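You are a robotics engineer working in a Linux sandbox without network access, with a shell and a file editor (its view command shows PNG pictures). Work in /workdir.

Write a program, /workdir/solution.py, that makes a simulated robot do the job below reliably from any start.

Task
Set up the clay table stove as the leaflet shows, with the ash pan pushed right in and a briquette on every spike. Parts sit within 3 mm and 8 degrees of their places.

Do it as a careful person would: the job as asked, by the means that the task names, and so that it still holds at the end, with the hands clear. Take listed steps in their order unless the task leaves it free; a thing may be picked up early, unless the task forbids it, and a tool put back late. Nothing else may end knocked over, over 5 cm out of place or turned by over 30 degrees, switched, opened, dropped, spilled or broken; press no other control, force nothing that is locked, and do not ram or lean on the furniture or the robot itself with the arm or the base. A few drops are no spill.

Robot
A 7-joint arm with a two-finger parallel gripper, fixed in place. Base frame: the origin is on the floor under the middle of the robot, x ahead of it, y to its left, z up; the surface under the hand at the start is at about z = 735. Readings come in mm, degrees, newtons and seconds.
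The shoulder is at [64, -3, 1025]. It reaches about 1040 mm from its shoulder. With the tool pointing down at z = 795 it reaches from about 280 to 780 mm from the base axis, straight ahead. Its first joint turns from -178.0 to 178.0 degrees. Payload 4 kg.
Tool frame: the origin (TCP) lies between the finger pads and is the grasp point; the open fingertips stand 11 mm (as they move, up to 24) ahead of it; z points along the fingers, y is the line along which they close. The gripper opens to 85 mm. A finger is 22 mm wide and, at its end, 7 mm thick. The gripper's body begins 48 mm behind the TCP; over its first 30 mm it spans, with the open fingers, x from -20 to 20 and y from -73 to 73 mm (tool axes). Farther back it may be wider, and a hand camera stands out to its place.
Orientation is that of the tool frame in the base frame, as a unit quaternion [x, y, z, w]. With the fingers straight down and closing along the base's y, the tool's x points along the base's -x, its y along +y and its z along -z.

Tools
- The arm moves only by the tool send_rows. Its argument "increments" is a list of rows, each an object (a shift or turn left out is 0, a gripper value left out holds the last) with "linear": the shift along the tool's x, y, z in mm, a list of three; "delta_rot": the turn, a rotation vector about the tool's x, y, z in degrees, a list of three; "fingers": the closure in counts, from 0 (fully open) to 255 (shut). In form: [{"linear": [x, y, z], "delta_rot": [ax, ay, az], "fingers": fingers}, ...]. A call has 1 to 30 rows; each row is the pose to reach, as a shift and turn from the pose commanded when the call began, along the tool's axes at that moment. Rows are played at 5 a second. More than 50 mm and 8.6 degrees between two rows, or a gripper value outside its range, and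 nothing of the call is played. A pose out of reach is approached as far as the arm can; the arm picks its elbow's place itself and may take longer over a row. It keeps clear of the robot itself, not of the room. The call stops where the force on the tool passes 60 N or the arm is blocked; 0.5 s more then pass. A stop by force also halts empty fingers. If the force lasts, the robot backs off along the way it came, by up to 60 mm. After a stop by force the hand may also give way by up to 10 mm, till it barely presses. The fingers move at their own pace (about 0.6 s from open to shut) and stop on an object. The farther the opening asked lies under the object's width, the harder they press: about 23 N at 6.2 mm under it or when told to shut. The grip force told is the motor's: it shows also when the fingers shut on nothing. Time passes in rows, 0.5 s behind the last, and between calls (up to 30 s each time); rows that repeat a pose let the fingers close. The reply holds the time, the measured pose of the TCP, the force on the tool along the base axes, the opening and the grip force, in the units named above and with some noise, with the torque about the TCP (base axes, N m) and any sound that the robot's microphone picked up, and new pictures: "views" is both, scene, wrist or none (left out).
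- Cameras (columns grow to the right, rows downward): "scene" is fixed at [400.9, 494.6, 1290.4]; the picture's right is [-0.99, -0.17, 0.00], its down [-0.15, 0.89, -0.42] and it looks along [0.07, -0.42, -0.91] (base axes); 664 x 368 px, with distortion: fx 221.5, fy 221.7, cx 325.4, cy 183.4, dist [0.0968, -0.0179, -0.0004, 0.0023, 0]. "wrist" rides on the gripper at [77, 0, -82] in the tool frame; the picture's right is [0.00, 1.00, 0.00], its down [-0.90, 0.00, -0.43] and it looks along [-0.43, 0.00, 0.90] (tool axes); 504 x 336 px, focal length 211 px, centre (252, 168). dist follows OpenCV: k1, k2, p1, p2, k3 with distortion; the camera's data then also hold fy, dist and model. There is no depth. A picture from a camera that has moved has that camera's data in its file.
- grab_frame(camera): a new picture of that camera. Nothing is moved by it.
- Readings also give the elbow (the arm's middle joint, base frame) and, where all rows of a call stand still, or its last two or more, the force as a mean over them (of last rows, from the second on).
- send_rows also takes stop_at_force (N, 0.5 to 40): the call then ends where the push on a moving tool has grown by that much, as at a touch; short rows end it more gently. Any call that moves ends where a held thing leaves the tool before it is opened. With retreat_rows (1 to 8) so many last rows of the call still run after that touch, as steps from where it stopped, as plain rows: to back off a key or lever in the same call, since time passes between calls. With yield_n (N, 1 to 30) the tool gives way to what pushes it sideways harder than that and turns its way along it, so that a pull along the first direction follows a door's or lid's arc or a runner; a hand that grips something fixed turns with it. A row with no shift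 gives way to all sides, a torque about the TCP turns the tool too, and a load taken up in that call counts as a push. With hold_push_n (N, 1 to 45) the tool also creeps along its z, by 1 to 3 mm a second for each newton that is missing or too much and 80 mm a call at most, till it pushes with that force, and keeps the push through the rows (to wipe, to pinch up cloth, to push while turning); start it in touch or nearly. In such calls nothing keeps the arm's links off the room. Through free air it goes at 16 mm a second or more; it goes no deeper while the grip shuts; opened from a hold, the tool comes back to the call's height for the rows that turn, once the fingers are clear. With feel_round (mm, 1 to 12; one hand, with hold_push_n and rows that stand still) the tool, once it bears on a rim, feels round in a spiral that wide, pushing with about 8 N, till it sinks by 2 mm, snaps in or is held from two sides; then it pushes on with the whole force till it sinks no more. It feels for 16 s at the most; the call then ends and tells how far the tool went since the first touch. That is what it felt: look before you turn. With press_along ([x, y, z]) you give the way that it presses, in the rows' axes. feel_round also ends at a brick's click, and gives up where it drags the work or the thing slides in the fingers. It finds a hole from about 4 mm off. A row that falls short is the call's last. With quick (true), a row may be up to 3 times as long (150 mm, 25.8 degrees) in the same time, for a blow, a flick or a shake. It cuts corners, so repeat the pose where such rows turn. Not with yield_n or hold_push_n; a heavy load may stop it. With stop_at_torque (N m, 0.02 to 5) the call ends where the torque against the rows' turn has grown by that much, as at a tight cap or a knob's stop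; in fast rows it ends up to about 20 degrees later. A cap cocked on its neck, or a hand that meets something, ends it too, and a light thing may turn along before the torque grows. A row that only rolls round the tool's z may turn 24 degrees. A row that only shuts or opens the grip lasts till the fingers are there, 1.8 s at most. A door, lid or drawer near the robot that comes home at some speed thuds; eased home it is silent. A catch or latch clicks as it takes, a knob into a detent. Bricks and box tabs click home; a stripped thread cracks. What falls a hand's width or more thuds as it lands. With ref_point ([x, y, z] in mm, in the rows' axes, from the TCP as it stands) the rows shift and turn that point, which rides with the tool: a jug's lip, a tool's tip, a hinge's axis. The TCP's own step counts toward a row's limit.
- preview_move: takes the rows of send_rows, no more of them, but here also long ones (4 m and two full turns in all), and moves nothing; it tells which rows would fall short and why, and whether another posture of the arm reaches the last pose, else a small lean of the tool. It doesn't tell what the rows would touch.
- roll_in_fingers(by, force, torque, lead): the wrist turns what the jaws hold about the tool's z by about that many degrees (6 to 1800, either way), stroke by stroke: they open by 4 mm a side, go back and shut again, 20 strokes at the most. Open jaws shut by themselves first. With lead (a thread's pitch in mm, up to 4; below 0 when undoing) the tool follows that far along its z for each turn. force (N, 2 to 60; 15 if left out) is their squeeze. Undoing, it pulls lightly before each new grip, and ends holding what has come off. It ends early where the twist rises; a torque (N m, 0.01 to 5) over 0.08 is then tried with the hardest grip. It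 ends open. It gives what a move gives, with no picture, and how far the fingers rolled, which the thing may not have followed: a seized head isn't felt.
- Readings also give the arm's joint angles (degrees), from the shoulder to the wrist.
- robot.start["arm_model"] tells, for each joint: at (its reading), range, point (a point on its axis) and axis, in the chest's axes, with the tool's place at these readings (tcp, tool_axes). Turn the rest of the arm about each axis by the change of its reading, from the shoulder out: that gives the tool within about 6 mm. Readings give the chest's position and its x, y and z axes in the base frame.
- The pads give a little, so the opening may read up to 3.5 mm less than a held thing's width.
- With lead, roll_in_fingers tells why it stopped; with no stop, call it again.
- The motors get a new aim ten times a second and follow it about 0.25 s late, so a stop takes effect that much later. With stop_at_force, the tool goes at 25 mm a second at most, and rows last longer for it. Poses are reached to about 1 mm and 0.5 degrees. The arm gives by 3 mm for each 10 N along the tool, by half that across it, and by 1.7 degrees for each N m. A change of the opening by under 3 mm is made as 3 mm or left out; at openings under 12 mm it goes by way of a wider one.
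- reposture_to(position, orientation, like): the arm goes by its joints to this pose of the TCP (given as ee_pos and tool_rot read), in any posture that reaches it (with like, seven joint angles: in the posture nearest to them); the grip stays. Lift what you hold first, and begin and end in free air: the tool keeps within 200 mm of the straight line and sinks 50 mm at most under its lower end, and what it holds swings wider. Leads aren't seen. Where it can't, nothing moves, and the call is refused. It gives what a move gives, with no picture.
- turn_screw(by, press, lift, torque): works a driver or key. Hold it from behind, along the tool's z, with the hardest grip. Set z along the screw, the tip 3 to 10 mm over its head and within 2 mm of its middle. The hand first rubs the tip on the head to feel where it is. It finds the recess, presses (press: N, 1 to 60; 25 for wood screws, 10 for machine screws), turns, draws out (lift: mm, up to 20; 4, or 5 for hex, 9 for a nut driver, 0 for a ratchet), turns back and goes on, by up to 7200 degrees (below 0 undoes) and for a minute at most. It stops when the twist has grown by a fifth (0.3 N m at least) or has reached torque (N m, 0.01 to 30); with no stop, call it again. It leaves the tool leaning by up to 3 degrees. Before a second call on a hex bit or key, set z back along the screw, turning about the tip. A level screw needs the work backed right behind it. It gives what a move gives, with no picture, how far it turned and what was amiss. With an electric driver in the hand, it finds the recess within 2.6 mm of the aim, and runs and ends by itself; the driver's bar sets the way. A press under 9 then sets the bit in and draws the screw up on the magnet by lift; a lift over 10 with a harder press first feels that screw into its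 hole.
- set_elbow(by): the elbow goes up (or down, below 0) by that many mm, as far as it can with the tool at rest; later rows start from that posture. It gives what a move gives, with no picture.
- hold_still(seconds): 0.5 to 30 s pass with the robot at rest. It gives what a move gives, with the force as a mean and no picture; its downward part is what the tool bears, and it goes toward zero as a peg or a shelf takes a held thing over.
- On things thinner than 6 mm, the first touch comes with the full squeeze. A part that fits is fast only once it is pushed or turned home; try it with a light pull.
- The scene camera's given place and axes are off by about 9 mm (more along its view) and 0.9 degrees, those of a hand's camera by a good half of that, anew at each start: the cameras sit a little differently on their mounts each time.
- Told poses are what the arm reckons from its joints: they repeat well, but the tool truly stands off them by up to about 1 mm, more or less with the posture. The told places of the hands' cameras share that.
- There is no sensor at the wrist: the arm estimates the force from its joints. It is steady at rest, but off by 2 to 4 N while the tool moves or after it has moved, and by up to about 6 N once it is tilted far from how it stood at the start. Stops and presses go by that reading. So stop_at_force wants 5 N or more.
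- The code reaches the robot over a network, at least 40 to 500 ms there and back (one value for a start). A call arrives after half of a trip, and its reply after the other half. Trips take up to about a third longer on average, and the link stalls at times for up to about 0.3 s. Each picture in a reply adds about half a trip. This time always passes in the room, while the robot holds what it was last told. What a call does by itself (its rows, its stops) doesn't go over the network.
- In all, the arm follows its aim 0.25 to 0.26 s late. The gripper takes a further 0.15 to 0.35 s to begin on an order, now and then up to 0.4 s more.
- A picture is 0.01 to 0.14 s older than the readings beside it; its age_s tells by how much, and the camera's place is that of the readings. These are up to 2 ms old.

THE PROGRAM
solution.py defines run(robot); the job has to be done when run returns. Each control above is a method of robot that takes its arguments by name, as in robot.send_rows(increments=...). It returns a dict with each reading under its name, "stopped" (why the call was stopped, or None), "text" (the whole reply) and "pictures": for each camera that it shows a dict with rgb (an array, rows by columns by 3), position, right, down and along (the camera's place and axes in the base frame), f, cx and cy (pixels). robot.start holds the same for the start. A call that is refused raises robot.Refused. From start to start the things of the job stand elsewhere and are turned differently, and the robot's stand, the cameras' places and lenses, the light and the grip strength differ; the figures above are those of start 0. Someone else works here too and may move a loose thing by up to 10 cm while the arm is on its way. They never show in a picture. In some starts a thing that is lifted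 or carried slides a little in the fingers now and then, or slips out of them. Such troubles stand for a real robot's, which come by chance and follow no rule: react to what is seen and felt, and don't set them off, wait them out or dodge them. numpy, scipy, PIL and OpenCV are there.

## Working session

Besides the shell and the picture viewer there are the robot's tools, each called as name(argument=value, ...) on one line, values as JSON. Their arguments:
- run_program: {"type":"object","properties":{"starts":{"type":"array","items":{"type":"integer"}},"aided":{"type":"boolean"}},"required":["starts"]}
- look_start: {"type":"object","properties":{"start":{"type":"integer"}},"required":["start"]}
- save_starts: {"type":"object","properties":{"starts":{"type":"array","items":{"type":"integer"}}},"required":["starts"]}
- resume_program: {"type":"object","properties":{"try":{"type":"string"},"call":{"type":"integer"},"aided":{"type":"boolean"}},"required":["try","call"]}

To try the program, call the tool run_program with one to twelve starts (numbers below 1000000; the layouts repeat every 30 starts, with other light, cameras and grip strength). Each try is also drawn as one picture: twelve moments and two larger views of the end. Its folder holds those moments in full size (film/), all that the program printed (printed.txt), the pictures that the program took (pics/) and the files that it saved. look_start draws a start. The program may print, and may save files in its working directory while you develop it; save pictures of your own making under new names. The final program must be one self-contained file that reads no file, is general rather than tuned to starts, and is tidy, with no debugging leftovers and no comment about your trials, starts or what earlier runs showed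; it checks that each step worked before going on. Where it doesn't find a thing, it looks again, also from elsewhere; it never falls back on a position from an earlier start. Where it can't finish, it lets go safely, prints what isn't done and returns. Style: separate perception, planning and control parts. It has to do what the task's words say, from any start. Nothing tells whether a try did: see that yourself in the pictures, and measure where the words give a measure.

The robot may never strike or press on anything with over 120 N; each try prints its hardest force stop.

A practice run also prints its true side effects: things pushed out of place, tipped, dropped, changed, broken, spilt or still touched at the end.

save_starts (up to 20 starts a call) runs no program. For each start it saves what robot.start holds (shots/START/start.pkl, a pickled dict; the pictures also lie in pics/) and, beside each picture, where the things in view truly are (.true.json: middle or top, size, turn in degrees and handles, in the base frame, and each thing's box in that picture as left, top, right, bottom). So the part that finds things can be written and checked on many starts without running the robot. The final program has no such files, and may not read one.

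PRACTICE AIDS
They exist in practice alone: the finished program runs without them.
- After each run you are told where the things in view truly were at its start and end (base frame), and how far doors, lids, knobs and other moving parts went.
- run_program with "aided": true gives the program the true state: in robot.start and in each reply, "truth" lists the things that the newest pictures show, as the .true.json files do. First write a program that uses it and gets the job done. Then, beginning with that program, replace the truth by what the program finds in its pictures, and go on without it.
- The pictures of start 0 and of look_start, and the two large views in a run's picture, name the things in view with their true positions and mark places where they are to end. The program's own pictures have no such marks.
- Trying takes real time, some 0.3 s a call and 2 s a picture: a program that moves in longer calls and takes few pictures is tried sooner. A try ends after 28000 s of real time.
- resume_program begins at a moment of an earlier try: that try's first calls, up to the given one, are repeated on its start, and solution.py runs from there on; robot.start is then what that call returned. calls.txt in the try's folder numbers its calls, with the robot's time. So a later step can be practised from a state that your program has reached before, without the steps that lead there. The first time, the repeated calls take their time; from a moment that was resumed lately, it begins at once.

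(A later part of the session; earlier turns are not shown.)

run_program(starts=[31,32,50,55,36,37,38,39], aided=true)

```text
start 31: the program ran to its end; ended at 1656 s after 565 calls; force stops 0; side effects: none; picture: runs/020_start31/film.png
truly, at the start (base frame, mm): ash pan middle [590.0, 111.0, 760.0], turned 0.0 degrees; spiked grate middle [752.0, 59.0, 776.0], turned -60.0 degrees; short charcoal briquette middle [575.0, -96.0, 771.0], turned -90.0 degrees; short charcoal briquette middle [645.0, -96.0, 771.0], turned -79.0 degrees; short charcoal briquette middle [715.0, -96.0, 771.0], turned -68.0 degrees; short charcoal briquette middle [785.0, -96.0, 771.0], turned -57.0 degrees; short charcoal briquette middle [480.0, 44.0, 761.0], turned 172.0 degrees; short charcoal briquette middle [638.0, -31.0, 771.0], turned -35.0 degrees; pan rest middle [482.0, 546.0, 748.0], turned -177.0 degrees; pan rest middle [622.0, 440.0, 758.0], turned -61.0 degrees; pan rest middle [558.0, 372.0, 758.0], turned -90.0 degrees; domed grill pan middle [688.0, 599.0, 775.0], turned 0.0 degrees; clay table stove middle [722.0, 294.0, 801.0], turned -90.0 degrees; stove kit board middle [690.0, 294.0, 748.0], turned -90.0 degrees
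truly, at the end (base frame, mm): ash pan middle [684.0, 294.0, 772.0], turned -90.0 degrees; spiked grate middle [724.0, 295.0, 822.0], turned -30.0 degrees; short charcoal briquette middle [750.0, 248.0, 822.0], turned -90.0 degrees; short charcoal briquette middle [696.0, 342.0, 822.0], turned 30.0 degrees; short charcoal briquette middle [750.0, 341.0, 822.0], turned -91.0 degrees; short charcoal briquette middle [777.0, 295.0, 822.0], turned -30.0 degrees; short charcoal briquette middle [669.0, 295.0, 822.0], turned 150.0 degrees; short charcoal briquette middle [697.0, 247.0, 822.0], turned 30.0 degrees; pan rest middle [399.0, 586.0, 747.0], turned 75.0 degrees; pan rest middle [808.0, 344.0, 858.0], turned -31.0 degrees; pan rest middle [637.0, 344.0, 858.0], turned -89.0 degrees; domed grill pan middle [688.0, 599.0, 775.0], turned 0.0 degrees
pan rest 2: a move was stopped (stopped in row 5: the held thing left the tool; the commanded pose is now the measured one)
pan rest 3: no pan rest was found
pan rest 3: no pan rest was found
pan rest 3: no pan rest was found
pan rest 3: no pan rest was found
pan rest 3: no pan rest was found
pan rest 3: no pan rest was found
pan rest 3: no pan rest was found
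pan rest 3: no pan rest was found
Stopped: the pan rest 3 could not be put in its place. Not put in place: pan rest 3, grill pan.

start 32: the program ran to its end; ended at 90 s after 27 calls; force stops 0; side effects: none; picture: runs/020_start32/film.png
truly, at the start (base frame, mm): ash pan middle [485.0, 70.0, 757.0], turned 92.0 degrees; spiked grate middle [752.0, 9.0, 776.0], turned -60.0 degrees; short charcoal briquette middle [546.0, -154.0, 771.0], turned -104.0 degrees; short charcoal briquette middle [645.0, -146.0, 771.0], turned -79.0 degrees; short charcoal briquette middle [715.0, -146.0, 771.0], turned -68.0 degrees; short charcoal briquette middle [785.0, -146.0, 771.0], turned -57.0 degrees; short charcoal briquette middle [495.0, 3.0, 752.0], turned 91.0 degrees; short charcoal briquette middle [638.0, -81.0, 771.0], turned -35.0 degrees; pan rest middle [467.0, 451.0, 748.0], turned -53.0 degrees; pan rest middle [558.0, 378.0, 758.0], turned -90.0 degrees; pan rest middle [558.0, 322.0, 758.0], turned -90.0 degrees; domed grill pan middle [713.0, 577.0, 775.0], turned -83.0 degrees
truly, at the end (base frame, mm): ash pan middle [485.0, 70.0, 757.0], turned 92.0 degrees; spiked grate middle [752.0, 9.0, 776.0], turned -60.0 degrees; short charcoal briquette middle [546.0, -154.0, 771.0], turned -104.0 degrees; short charcoal briquette middle [645.0, -146.0, 771.0], turned -79.0 degrees; short charcoal briquette middle [715.0, -146.0, 771.0], turned -68.0 degrees; short charcoal briquette middle [785.0, -146.0, 771.0], turned -57.0 degrees; short charcoal briquette middle [495.0, 3.0, 752.0], turned 91.0 degrees; short charcoal briquette middle [638.0, -81.0, 771.0], turned -35.0 degrees; pan rest middle [467.0, 451.0, 748.0],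 turned -53.0 degrees; pan rest middle [558.0, 378.0, 758.0], turned -90.0 degrees; pan rest middle [558.0, 322.0, 758.0], turned -90.0 degrees; domed grill pan middle [713.0, 577.0, 775.0], turned -83.0 degrees; stove kit board middle [690.0, 244.0, 748.0], turned -90.0 degrees; clay table stove middle [722.0, 244.0, 801.0], turned -90.0 degrees
Stopped: the arm fell short of a pose. Not put in place: ash pan, grate, briquette 1, briquette 2, briquette 3, briquette 4, briquette 5, briquette 6, pan rest 1, pan rest 2, pan rest 3, grill pan.

start 50: the program ran to its end; ended at 764 s after 368 calls; force stops 0; side effects: none; picture: runs/020_start50/film.png
truly, at the start (base frame, mm): ash pan middle [540.0, 161.0, 760.0], turned 0.0 degrees; spiked grate middle [702.0, 109.0, 776.0], turned -60.0 degrees; short charcoal briquette middle [504.0, -56.0, 771.0], turned -152.0 degrees; short charcoal briquette middle [595.0, -46.0, 771.0], turned -79.0 degrees; short charcoal briquette middle [665.0, -46.0, 771.0], turned -68.0 degrees; short charcoal briquette middle [768.0, -65.0, 771.0], turned 43.0 degrees; short charcoal briquette middle [520.0, 24.0, 771.0], turned -46.0 degrees; short charcoal briquette middle [588.0, 19.0, 771.0], turned -35.0 degrees; pan rest middle [448.0, 588.0, 748.0], turned -124.0 degrees; pan rest middle [508.0, 478.0, 758.0], turned -90.0 degrees; pan rest middle [508.0, 422.0, 758.0], turned -90.0 degrees; domed grill pan middle [638.0, 649.0, 775.0], turned 0.0 degrees
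truly, at the end (base frame, mm): ash pan middle [634.0, 344.0, 772.0], turned -90.0 degrees; short charcoal briquette middle [646.0, 297.0, 822.0], turned 30.0 degrees; short charcoal briquette middle [619.0, 344.0, 822.0], turned -30.0 degrees; pan rest middle [673.0, 245.0, 858.0], turned -124.0 degrees; domed grill pan middle [672.0, 344.0, 901.0], turned -90.0 degrees; clay table stove middle [672.0, 344.0, 801.0], turned -90.0 degrees; stove kit board middle [640.0, 344.0, 748.0], turned -90.0 degrees
The stove is set up.

start 55: the program ran to its end; ended at 742 s after 353 calls; force stops 0; side effects: none; picture: runs/020_start55/film.png
truly, at the start (base frame, mm): ash pan middle [590.0, 61.0, 760.0], turned 0.0 degrees; spiked grate middle [752.0, 9.0, 776.0], turned -60.0 degrees; short charcoal briquette middle [575.0, -146.0, 771.0], turned -90.0 degrees; short charcoal briquette middle [645.0, -146.0, 771.0], turned -79.0 degrees; short charcoal briquette middle [705.0, -150.0, 771.0], turned -169.0 degrees; short charcoal briquette middle [785.0, -146.0, 771.0], turned -57.0 degrees; short charcoal briquette middle [570.0, -76.0, 771.0], turned -46.0 degrees; short charcoal briquette middle [638.0, -81.0, 771.0], turned -35.0 degrees; pan rest middle [475.0, 477.0, 748.0], turned 46.0 degrees; pan rest middle [539.0, 376.0, 758.0], turned 98.0 degrees; pan rest middle [558.0, 322.0, 758.0], turned -90.0 degrees; domed grill pan middle [688.0, 549.0, 775.0], turned 0.0 degrees; clay table stove middle [722.0, 244.0, 801.0], turned -90.0 degrees; stove kit board middle [690.0, 244.0, 748.0], turned -90.0 degrees
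truly, at the end (base frame, mm): ash pan middle [684.0, 243.0, 772.0], turned -90.0 degrees; pan rest middle [637.0, 293.0, 858.0], turned -90.0 degrees; domed grill pan middle [723.0, 243.0, 901.0], turned -90.0 degrees; clay table stove middle [722.0, 244.0, 801.0], turned -90.0 degrees; stove kit board middle [690.0, 244.0, 748.0], turned -90.0 degrees
briquette 3: things are not where they were around the briquette
The stove is set up.

start 36: the program ran to its end; ended at 1073 s after 488 calls; force stops 0; side effects: none; picture: runs/020_start36/film.png
truly, at the start (base frame, mm): ash pan middle [540.0, 61.0, 760.0], turned 0.0 degrees; spiked grate middle [702.0, 9.0, 776.0], turned -60.0 degrees; short charcoal briquette middle [523.0, -155.0, 771.0], turned -86.0 degrees; short charcoal briquette middle [595.0, -146.0, 771.0], turned -79.0 degrees; short charcoal briquette middle [665.0, -146.0, 771.0], turned -68.0 degrees; short charcoal briquette middle [735.0, -146.0, 771.0], turned -57.0 degrees; short charcoal briquette middle [520.0, -76.0, 771.0], turned -46.0 degrees; short charcoal briquette middle [588.0, -81.0, 771.0], turned -35.0 degrees; pan rest middle [523.0, 372.0, 758.0], turned -2.0 degrees; pan rest middle [427.0, 477.0, 748.0], turned -61.0 degrees; pan rest middle [508.0, 322.0, 758.0], turned -90.0 degrees; domed grill pan middle [638.0, 549.0, 775.0], turned 0.0 degrees
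truly, at the end (base frame, mm): ash pan middle [634.0, 244.0, 772.0], turned -90.0 degrees; domed grill pan middle [673.0, 246.0, 901.0], turned -90.0 degrees; clay table stove middle [672.0, 244.0, 801.0], turned -90.0 degrees; stove kit board middle [640.0, 244.0, 748.0], turned -90.0 degrees
briquette 4: a move was stopped (stopped in row 4: the held thing left the tool; the commanded pose is now the measured one)
The stove is set up.

start 37: the program ran to its end; ended at 1243 s after 491 calls; force stops 0; side effects: none; picture: runs/020_start37/film.png
truly, at the start (base frame, mm): ash pan middle [490.0, 11.0, 760.0], turned 0.0 degrees; spiked grate middle [652.0, -41.0, 776.0], turned -60.0 degrees; short charcoal briquette middle [445.0, -173.0, 771.0], turned -49.0 degrees; short charcoal briquette middle [545.0, -196.0, 771.0], turned -79.0 degrees; short charcoal briquette middle [615.0, -196.0, 771.0], turned -68.0 degrees; short charcoal briquette middle [693.0, -206.0, 771.0], turned 34.0 degrees; short charcoal briquette middle [395.0, -82.0, 761.0], turned 33.0 degrees; short charcoal briquette middle [538.0, -131.0, 771.0], turned -35.0 degrees; pan rest middle [386.0, 421.0, 748.0], turned -145.0 degrees; pan rest middle [521.0, 334.0, 758.0], turned 98.0 degrees; pan rest middle [458.0, 272.0, 758.0], turned -90.0 degrees; domed grill pan middle [584.0, 586.0, 775.0], turned 85.0 degrees; clay table stove middle [622.0, 194.0, 801.0], turned -90.0 degrees; stove kit board middle [590.0, 194.0, 748.0], turned -90.0 degrees
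truly, at the end (base frame, mm): ash pan middle [584.0, 195.0, 772.0], turned -90.0 degrees; pan rest middle [622.0, 95.0, 858.0], turned 98.0 degrees; domed grill pan middle [621.0, 193.0, 901.0], turned 80.0 degrees; clay table stove middle [622.0, 194.0, 801.0], turned -90.0 degrees; stove kit board middle [590.0, 194.0, 748.0], turned -90.0 degrees
truly, parts that move: brown carton left wall turns from 90 (shut) to 0 (open) degrees: 2 at the start, 2 to 2 on the way, 2 at the end
grate: the arm fell short of a pose
grate: the arm fell short of a pose
grate: the arm fell short of a pose
grate: the arm fell short of a pose
grate: the arm fell short of a pose
grill pan: the ash pan has left its place
ash pan: there is no way to take the ash pan
ash pan: things are not where they were around the ash pan
The stove is set up.

start 38: the program ran to its end; ended at 679 s after 317 calls; force stops 0; side effects: none; picture: runs/020_start38/film.png
truly, at the start (base frame, mm): ash pan middle [540.0, 111.0, 760.0], turned 0.0 degrees; spiked grate middle [702.0, 59.0, 776.0], turned -60.0 degrees; short charcoal briquette middle [503.0, -95.0, 771.0], turned -105.0 degrees; short charcoal briquette middle [595.0, -96.0, 771.0], turned -79.0 degrees; short charcoal briquette middle [665.0, -96.0, 771.0], turned -68.0 degrees; short charcoal briquette middle [735.0, -96.0, 771.0], turned -57.0 degrees; short charcoal briquette middle [520.0, -26.0, 771.0], turned -46.0 degrees; short charcoal briquette middle [588.0, -31.0, 771.0], turned -35.0 degrees; pan rest middle [434.0, 545.0, 748.0], turned -87.0 degrees; pan rest middle [508.0, 428.0, 758.0], turned -90.0 degrees; pan rest middle [508.0, 372.0, 758.0], turned -90.0 degrees; domed grill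 pan middle [638.0, 599.0, 775.0], turned 0.0 degrees; clay table stove middle [672.0, 294.0, 801.0], turned -90.0 degrees; stove kit board middle [640.0, 294.0, 748.0], turned -90.0 degrees
truly, at the end (base frame, mm): ash pan middle [634.0, 295.0, 772.0], turned -90.0 degrees; short charcoal briquette middle [645.0, 248.0, 822.0], turned 30.0 degrees; short charcoal briquette middle [619.0, 294.0, 822.0], turned -30.0 degrees; pan rest middle [672.0, 195.0, 858.0], turned -90.0 degrees; domed grill pan middle [673.0, 295.0, 901.0], turned -89.0 degrees; clay table stove middle [672.0, 294.0, 801.0], turned -90.0 degrees; stove kit board middle [640.0, 294.0, 748.0], turned -90.0 degrees
The stove is set up.

start 39: the program ran to its end; ended at 664 s after 181 calls; force stops 0; side effects: none; picture: runs/020_start39/film.png
truly, at the start (base frame, mm): ash pan middle [490.0, -39.0, 760.0], turned 0.0 degrees; spiked grate middle [652.0, -91.0, 776.0], turned -60.0 degrees; short charcoal briquette middle [475.0, -246.0, 771.0], turned -90.0 degrees; short charcoal briquette middle [545.0, -246.0, 771.0], turned -79.0 degrees; short charcoal briquette middle [615.0, -246.0, 771.0], turned -68.0 degrees; short charcoal briquette middle [693.0, -277.0, 771.0], turned 96.0 degrees; short charcoal briquette middle [401.0, -122.0, 761.0], turned 112.0 degrees; short charcoal briquette middle [538.0, -181.0, 771.0], turned -35.0 degrees; pan rest middle [403.0, 364.0, 748.0], turned 92.0 degrees; pan rest middle [458.0, 278.0, 758.0], turned -90.0 degrees; pan rest middle [458.0, 222.0, 758.0], turned -90.0 degrees; domed grill pan middle [588.0, 449.0, 775.0], turned 0.0 degrees; clay table stove middle [622.0, 144.0, 801.0], turned -90.0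 degrees; stove kit board middle [590.0, 144.0, 748.0], turned -90.0 degrees
truly, at the end (base frame, mm): ash pan middle [535.0, 144.0, 772.0], turned -90.0 degrees; spiked grate middle [652.0, -91.0, 776.0], turned -60.0 degrees; short charcoal briquette middle [475.0, -246.0, 771.0], turned -90.0 degrees; short charcoal briquette middle [545.0, -246.0, 771.0], turned -79.0 degrees; short charcoal briquette middle [615.0, -246.0, 771.0], turned -68.0 degrees; short charcoal briquette middle [693.0, -277.0, 771.0], turned 97.0 degrees; short charcoal briquette middle [401.0, -122.0, 761.0], turned 112.0 degrees; short charcoal briquette middle [538.0, -181.0, 771.0], turned -35.0 degrees; pan rest middle [403.0, 364.0, 748.0], turned 92.0 degrees; pan rest middle [458.0, 278.0, 758.0], turned -90.0 degrees; pan rest middle [458.0, 222.0, 758.0], turned -90.0 degrees; domed grill pan middle [588.0, 449.0, 775.0], turned 0.0 degrees; clay table stove middle [622.0, 144.0, 801.0], turned -90.0 degrees; stove kit board middle [590.0, 144.0, 748.0], turned -90.0 degrees
ash pan: the arm fell short of a pose
ash pan: the arm fell short of a pose
ash pan: the arm fell short of a pose
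ash pan: the arm fell short of a pose
ash pan: the arm fell short of a pose
ash pan: the arm fell short of a pose
ash pan: the arm fell short of a pose
ash pan: the arm fell short of a pose
Stopped: the ash pan could not be put in its place. Not put in place: ash pan, grate, briquette 1, briquette 2, briquette 3, briquette 4, briquette 5, briquette 6, pan rest 1, pan rest 2, pan rest 3, grill pan.
```

```bash
cd /workdir; for s in 32 37 39; do echo == $s; grep -B2 "fell short" runs/020_start$s/log.txt | grep -v "^      " | cut -c1-330 | head -9; done; echo; sed -n '/errors pan rest 3/,$p' runs/020_start37/log.txt | cut -c1-230
```

```text
== 32
[  82.9 c26]   reply None [445.8, 2.7, 895.3] [-0.8, 1.1, 0.4] 85.1 out of reach, approached as far as the arm can: row 23 (row 23: joint 4 at its end (1 is at the shoulder); short by 6.0 mm and 5.0 degrees)
[  88.3 c26] !! Stopped: the arm fell short of a pose. Not put in place: ash pan, grate, briquette 1, briquette 2, briquette 3, briquette 4, briquette 5, briquette 6, pan rest 1, pan rest 2, pan rest 3, grill pan.
== 37
[ 199.2 c71] let go grate [622.5 194.9 822.8] [0.2, -0.1, 2.7] [33.8, 41.1, 27.5, 89.6, 146.5, -42.2, -141.3]
[ 203.2 c74]   reply None [607.2, 204.6, 953.0] [1.2, -2.5, 3.7] 85.2 out of reach, approached as far as the arm can: row 14 (row 14: joint 7 at its end (1 is at the shoulder); short by 2.0 mm and 3.0 degrees)
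[ 207.0 c74] !! grate: the arm fell short of a pose
[ 208.0 c76]   reply None [606.9, 202.9, 984.8] [0.7, 0.1, 2.3] 85.2 out of reach, approached as far as the arm can: row 2 (row 2: joint 7 at its end (1 is at the shoulder); short by 11.0 mm and 0.0 degrees)
[ 209.2 c76] !! grate: the arm fell short of a pose
[ 210.2 c78]   reply None [604.7, 201.8, 1008.0] [1.1, -0.2, 4.9] 85.2 out of reach, approached as far as the arm can: row 2 (row 2: joint 6, 7 at its end (1 is at the shoulder); short by 22.0 mm and 1.0 degrees)
[ 211.9 c78] !! grate: the arm fell short of a pose
[ 212.9 c80]   reply None [603.4, 200.8, 1035.4] [1.7, -1.2, 2.7] 85.2 out of reach, approached as far as the arm can: row 2 (row 2: joint 6, 7 at its end (1 is at the shoulder); short by 23.0 mm and 1.0 degrees)
[ 214.1 c80] !! grate: the arm fell short of a pose
== 39
[ 141.2 c44] let go ash pan [533.7 144.  770.1] [-0.8, 0.1, 1.5] [16.3, 39.2, -3.8, 106.0, 1.1, 39.7, -20.2]
[ 145.6 c47]   reply None [400.9, 144.5, 903.0] [-1.3, 0.7, 0.4] 0.0 out of reach, approached as far as the arm can: row 22 (row 22: joint 4 at its end (1 is at the shoulder); short by 20.0 mm and 0.0 degrees)
[ 153.9 c47] !! ash pan: the arm fell short of a pose
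--
[ 218.6 c66]   reply None [419.9, 139.0, 892.4] [-1.0, 2.7, -0.2] 0.0 out of reach, approached as far as the arm can: row 15 (row 15: joint 4 at its end (1 is at the shoulder); short by 6.0 mm and 2.0 degrees)
[ 223.4 c66] !! ash pan: the arm fell short of a pose
--
[ 291.7 c85]   reply None [410.0, 143.5, 893.4] [-1.8, 1.7, -0.2] 0.0 out of reach, approached as far as the arm can: row 17 (row 17: joint 4 at its end (1 is at the shoulder); short by 6.0 mm and 2.0 degrees)
[ 301.3 c85] !! ash pan: the arm fell short of a pose

[ 692.2 c305]    errors pan rest 3 [0.6 0. ]
[ 692.2 c305]    errors pan rest 3 [0.6 0. ]
[ 714.2 c312] seated v66 ash pan [599.2 201.8 799.7] tilt 14.4 yaw 4.2 sup 0.20/117 moved [16.9  6.7 27.1]  ERR [15.2  6.8 27.7] tt 0
[ 714.2 c312] !! grill pan: the ash pan has left its place
[ 722.4 c315] straightened [8.2, 12.1, -1.4, 90.7, 0.4, 57.2, 0.0]
[ 758.1 c328] found (v72) stove [621.9 194.  801.3] tilt 0.0 yaw -0.0 sup 0.80/1598 
      grill pan [584.2 585.7 774.7] tilt 0.4 yaw 85.3 sup 0.82/325
[ 783.2 c335] found (v75) stove [621.9 194.  801.3] tilt 0.0 yaw -0.0 sup 0.80/1598 
      grill pan [584.2 585.7 774.7] tilt 0.4 yaw 85.2 sup 0.79/395 
      ash pan [583.9 197.  772.5] tilt 0.1 yaw 1.7 sup 0.63/67
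[ 797.2 c337] straightened [29.8, 12.0, 1.8, 90.9, -1.0, 57.1, 0.9]
[ 807.0 c341]   reply stopped in row 9: the force on the tool changed by as much as was asked; the commanded pose now lies on the row's line, as far along as the tool got [461.2, 195.1, 783.2] [-0.1, 0.1, 3.7] 0.0 stopped in row 9
[ 824.4 c346] straightened [31.3, 12.1, -0.6, 90.7, -0.2, 57.3, 0.4]
[ 836.2 c350] seated v78 ash pan [584.5 195.1 772.7] tilt 0.1 yaw 0.2 sup 0.00/18 moved [1.2 1.1 0.1]  ERR [0.5 0.1 0.7] tt 0
[ 836.2 c350] seated v78 ash pan [575.7 201.8 759.5] tilt 14.6 yaw 0.5 sup 0.56/21 moved [ -8.3   4.8 -13. ]  ERR [ -8.3   6.8 -12.5] tt 0
[ 836.2 c350]    errors ash pan [17.  14.6]
[ 836.2 c350]    errors ash pan [17.  14.6]
[ 836.2 c350] plan None
[ 836.2 c350] plan None
[ 836.2 c350] plan None
[ 836.2 c350] !! ash pan: there is no way to take the ash pan
[ 844.1 c353] straightened [8.1, 12.1, -0.6, 90.8, -0.1, 57.2, 0.4]
[ 879.9 c366] found (v84) stove [621.9 194.  801.3] tilt 0.0 yaw -0.0 sup 0.80/1598 
      grill pan [584.3 585.9 774.5] tilt 0.2 yaw 85.4 sup 0.81/325
[ 905.9 c373] found (v87) stove [621.9 194.  801.3] tilt 0.0 yaw -0.0 sup 0.80/1598 
      grill pan [584.2 585.9 774.5] tilt 0.2 yaw 85.4 sup 0.79/393 
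      ash pan [583.7 195.4 772.6] tilt 0.1 yaw 0.1 sup 0.71/70
[ 918.4 c375] straightened [30.0, 12.0, 1.9, 90.8, -0.7, 57.3, 0.7]
[ 929.4 c379]   reply stopped in row 9: the force on the tool changed by as much as was asked; the commanded pose now lies on the row's line, as far along as the tool got [461.3, 195.3, 783.4] [-0.1, -0.6, 5.7] 0.0 stopped in row 
[ 947.0 c384] straightened [31.3, 11.9, -0.3, 91.2, -0.1, 56.6, 0.1]
[ 958.4 c388] seated v90 ash pan [580.7 186.4 764.4] tilt 4.1 yaw -5.5 sup 0.49/24 moved [-2.6 -7.7 -8.2]  ERR [-3.3 -8.6 -7.6] tt 0
[ 958.4 c388] seated v90 ash pan [583.  195.6 772.8] tilt 0.1 yaw 0.5 sup 0.62/23 moved [-0.7  0.2  0.2]  ERR [-1.   0.6  0.8] tt 0
[ 958.4 c388]    errors ash pan [11.5  6.8]
[ 958.4 c388]    errors ash pan [11.5  6.8]
[ 958.4 c388] plan None
[ 958.4 c388] plan ('ash pan', array([580.7, 186.4, 764.4]), np.float64(16.4), (array([ 2.2, 18.5,  0. ]), 174.7621580672399), -90.00000000000001, 40)
[ 964.6 c390] straightened [8.3, 12.0, -0.4, 90.9, -0.3, 57.1, 0.5]
[ 981.4 c394] follow v91 False ash pan [580.7 186.4 764.4] tilt 4.1 yaw -5.5 sup 0.36/50  ERR [-3.3 -8.6 -7.6] tt 0
[ 981.4 c394] !! ash pan: things are not where they were around the ash pan
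[1032.7 c410] found (v97) stove [621.9 194.  801.3] tilt 0.0 yaw -0.0 sup 0.80/1598 
      grill pan [584.2 586.  774.6] tilt 0.2 yaw 85.3 sup 0.83/325 
      ash pan [582.9 195.3 772.5] tilt 0.1 yaw 0.2 sup 0.71/62
[1049.6 c414]   reply stopped in row 10: the force on the tool changed by as much as was asked; the commanded pose now lies on the row's line, as far along as the tool got [461.2, 194.1, 783.3] [-0.1, -1.2, 4.7] 0.0 stopped in row
[1068.1 c419] straightened [31.0, 12.2, -0.8, 90.7, -0.1, 57.2, 0.4]
[1079.7 c423] seated v100 ash pan [582.8 195.2 772.7] tilt 0.0 yaw 0.3 sup 0.58/24 moved [-0.5  1.2  0.1]  ERR [-1.2  0.2  0.7] tt 0
[1079.7 c423] seated v100 ash pan [582.7 195.6 772.6] tilt 0.1 yaw 0.6 sup 0.59/23 moved [-0.2  0.4  0.1]  ERR [-1.3  0.6  0.6] tt 0
[1079.7 c423]    errors ash pan [1.3 0.3]
[1085.9 c425] straightened [8.1, 12.0, -0.9, 90.9, 0.1, 57.0, 0.1]
[1109.7 c432] seated v103 ash pan [581.9 201.8 779.8] tilt 7.5 yaw 7.6 sup 0.35/40 moved [-0.9  6.6  7.2]  ERR [-2.1  6.8  7.8] tt 0
[1109.7 c432] seated v103 grate [622.1 194.4 822.4] tilt 0.1 yaw 0.4 sup 0.74/499 moved [-0.  -0.1 -0.1]  ERR [-0.9  0.4  0.4] tt 0
[1109.7 c432] seated v103 briquette [675.2 194.5 822.4] tilt 0.2 yaw -0.2 sup 0.84/194 moved [-0.5  0.   0.1]  ERR [-0.8 -0.5  0.4] tt 0
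[1109.7 c432] seated v103 briquette [647.6 240.8 822.2] tilt 0.1 yaw 0.3 sup 0.83/194 moved [-0.2 -0.1  0. ]  ERR [-0.4 -0.2  0.2] tt 0
[1109.7 c432] seated v103 briquette [649.1 148.1 822.2] tilt 0.1 yaw -0.7 sup 0.78/174 moved [-0.1  0.2 -0. ]  ERR [0.1 0.1 0.2] tt 0
[1109.7 c432] seated v103 briquette [595.  241.3 822.6] tilt 0.3 yaw 0.2 sup 0.85/182 moved [-0.2  0.1 -0. ]  ERR [0.  0.3 0.6] tt 0
[1109.7 c432] seated v103 briquette [595.2 146.9 822.6] tilt 0.3 yaw -1.1 sup 0.82/197 moved [-0.1 -0.1 -0.1]  ERR [ 0.2 -0.1  0.6] tt 0
[1109.7 c432] seated v103 briquette [567.3 194.3 822.6] tilt 0.2 yaw -0.3 sup 0.78/201 moved [-0.2 -0.1 -0.1]  ERR [-0.7  0.3  0.6] tt 0
[1109.7 c432] seated v103 pan rest [707.7 243.7 857.9] tilt 0.1 yaw -0.0 sup 0.78/168 moved [ 0.   0.2 -0.4]  ERR [-0.3 -0.3 -0.1] tt 0
[1109.7 c432] seated v103 pan rest [536.  243.5 858.2] tilt 0.1 yaw -0.0 sup 0.73/118 moved [-0.2 -0.1 -0.3]  ERR [0.  0.5 0.2] tt 0
[1109.7 c432] seated v103 pan rest [622.3  95.  858.1] tilt 0.2 yaw -0.0 sup 0.68/158 moved [-0.2 -0.1 -0.2]  ERR [-0.7  0.   0.1] tt 0
[1109.7 c432] plan ('grill pan', array([584.2, 586. , 774.6]), np.float64(0.3), (array([-15.1,   0.2,   0. ]), 85.36523923023843), 89.9910177435205, 17)
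[1117.7 c434] straightened [29.6, 11.9, 1.2, 91.0, -0.1, 56.9, 0.1]
[1125.5 c436] follow v104 True grill pan [584.  586.6 774.9] tilt 0.2 yaw 93.3 sup 0.79/101  ERR [ 0.   0.6 -0.1] tt 0
[1146.6 c446] in hand v105 grill pan sup 0.53/25 slide [ 0.1 -0.4 -0. ] [0.1 1.8 0.1] w 4.0  ERR [1.1 5.3 2.7] tt 1
[1150.9 c449] in hand v106 grill pan sup 0.66/25 slide [-1.3 -0.4 -0.9] [-0.7  0.8  0.2] w 4.0  ERR [0.9 3.6 2.8] tt 2
[1157.3 c453] let go grill pan [622.5 193.5 904.1] [1.1, -1.5, 2.9] [24.6, 25.4, -7.9, 106.2, 22.3, 38.3, 42.4]
[1180.9 c461] seated v109 grill pan [621.9 190.7 901. ] tilt 0.1 yaw 88.3 sup 0.70/453 moved [ 0.  -3.4 -0.3]  ERR [-0.1  0.7 -0. ] tt 0
[1180.9 c461] seated v109 grill pan [621.4 190.6 901.4] tilt 0.4 yaw 88.5 sup 0.66/454 moved [-1.1 -2.9 -2.7]  ERR [-0.6  0.6  0.4] tt 0
[1180.9 c461]    pan: seen - nominal (towards grip, across, up) [ 1.2  4.9 -3.8] seen - left [ 1.1  3.  -3.1] nominal tilt [ 0.8 -2.4 57.2]
[1180.9 c461]    errors grill pan [3.4 1.7]
[1180.9 c461]    errors grill pan [3.4 1.7]
[1180.9 c461] plan ('grill pan', array([621.9, 190.7, 901. ]), 0.2, (array([-15. ,   0.1,   0. ]), 43.33733175988867), 44.99176972922921, 17)
[1190.5 c464] follow v110 True grill pan [622.3 190.7 901.2] tilt 0.1 yaw 88.2 sup 0.68/151  ERR [0.3 0.7 0.2] tt 0
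[1207.0 c474] in hand v111 grill pan sup 0.52/71 slide [-0.9 -0.6 -0.7] [-0.5  0.4  0.3] w 4.0  ERR [1.9 1.2 3.7] tt 2
[1210.9 c477] in hand v112 grill pan sup 0.61/71 slide [-0.4  0.1 -0.3] [-0.3 -0.3  0.3] w 4.0  ERR [1.7 1.6 4.2] tt 2
[1218.5 c482] let go grill pan [621.5 193.9 903.7] [-0.3, -2.3, 0.5] [40.2, 38.9, 2.3, 80.4, 16.1, 59.9, -0.4]
[1241.5 c490] seated v115 grill pan [620.6 193.2 901. ] tilt 0.2 yaw 87.7 sup 0.73/450 moved [-1.3 -0.8 -0.4]  ERR [-0.4  0.2 -0. ] tt 0
[1241.5 c490] seated v115 grill pan [620.  193.7 901.4] tilt 0.8 yaw 86.6 sup 0.71/454 moved [-1.5 -0.3 -2.3]  ERR [-1.   0.7  0.4] tt 0
[1241.5 c490]    pan: seen - nominal (towards grip, across, up) [ 0.8  4.7 -2.6] seen - left [ 0.7  1.3 -2.7] nominal tilt [ 0.4 -0.3 57.3]
[1241.5 c490]    errors grill pan [1.6 2.3]
[1241.5 c490] !! The stove is set up.
[1243.0 c491] end 58.833610726
```

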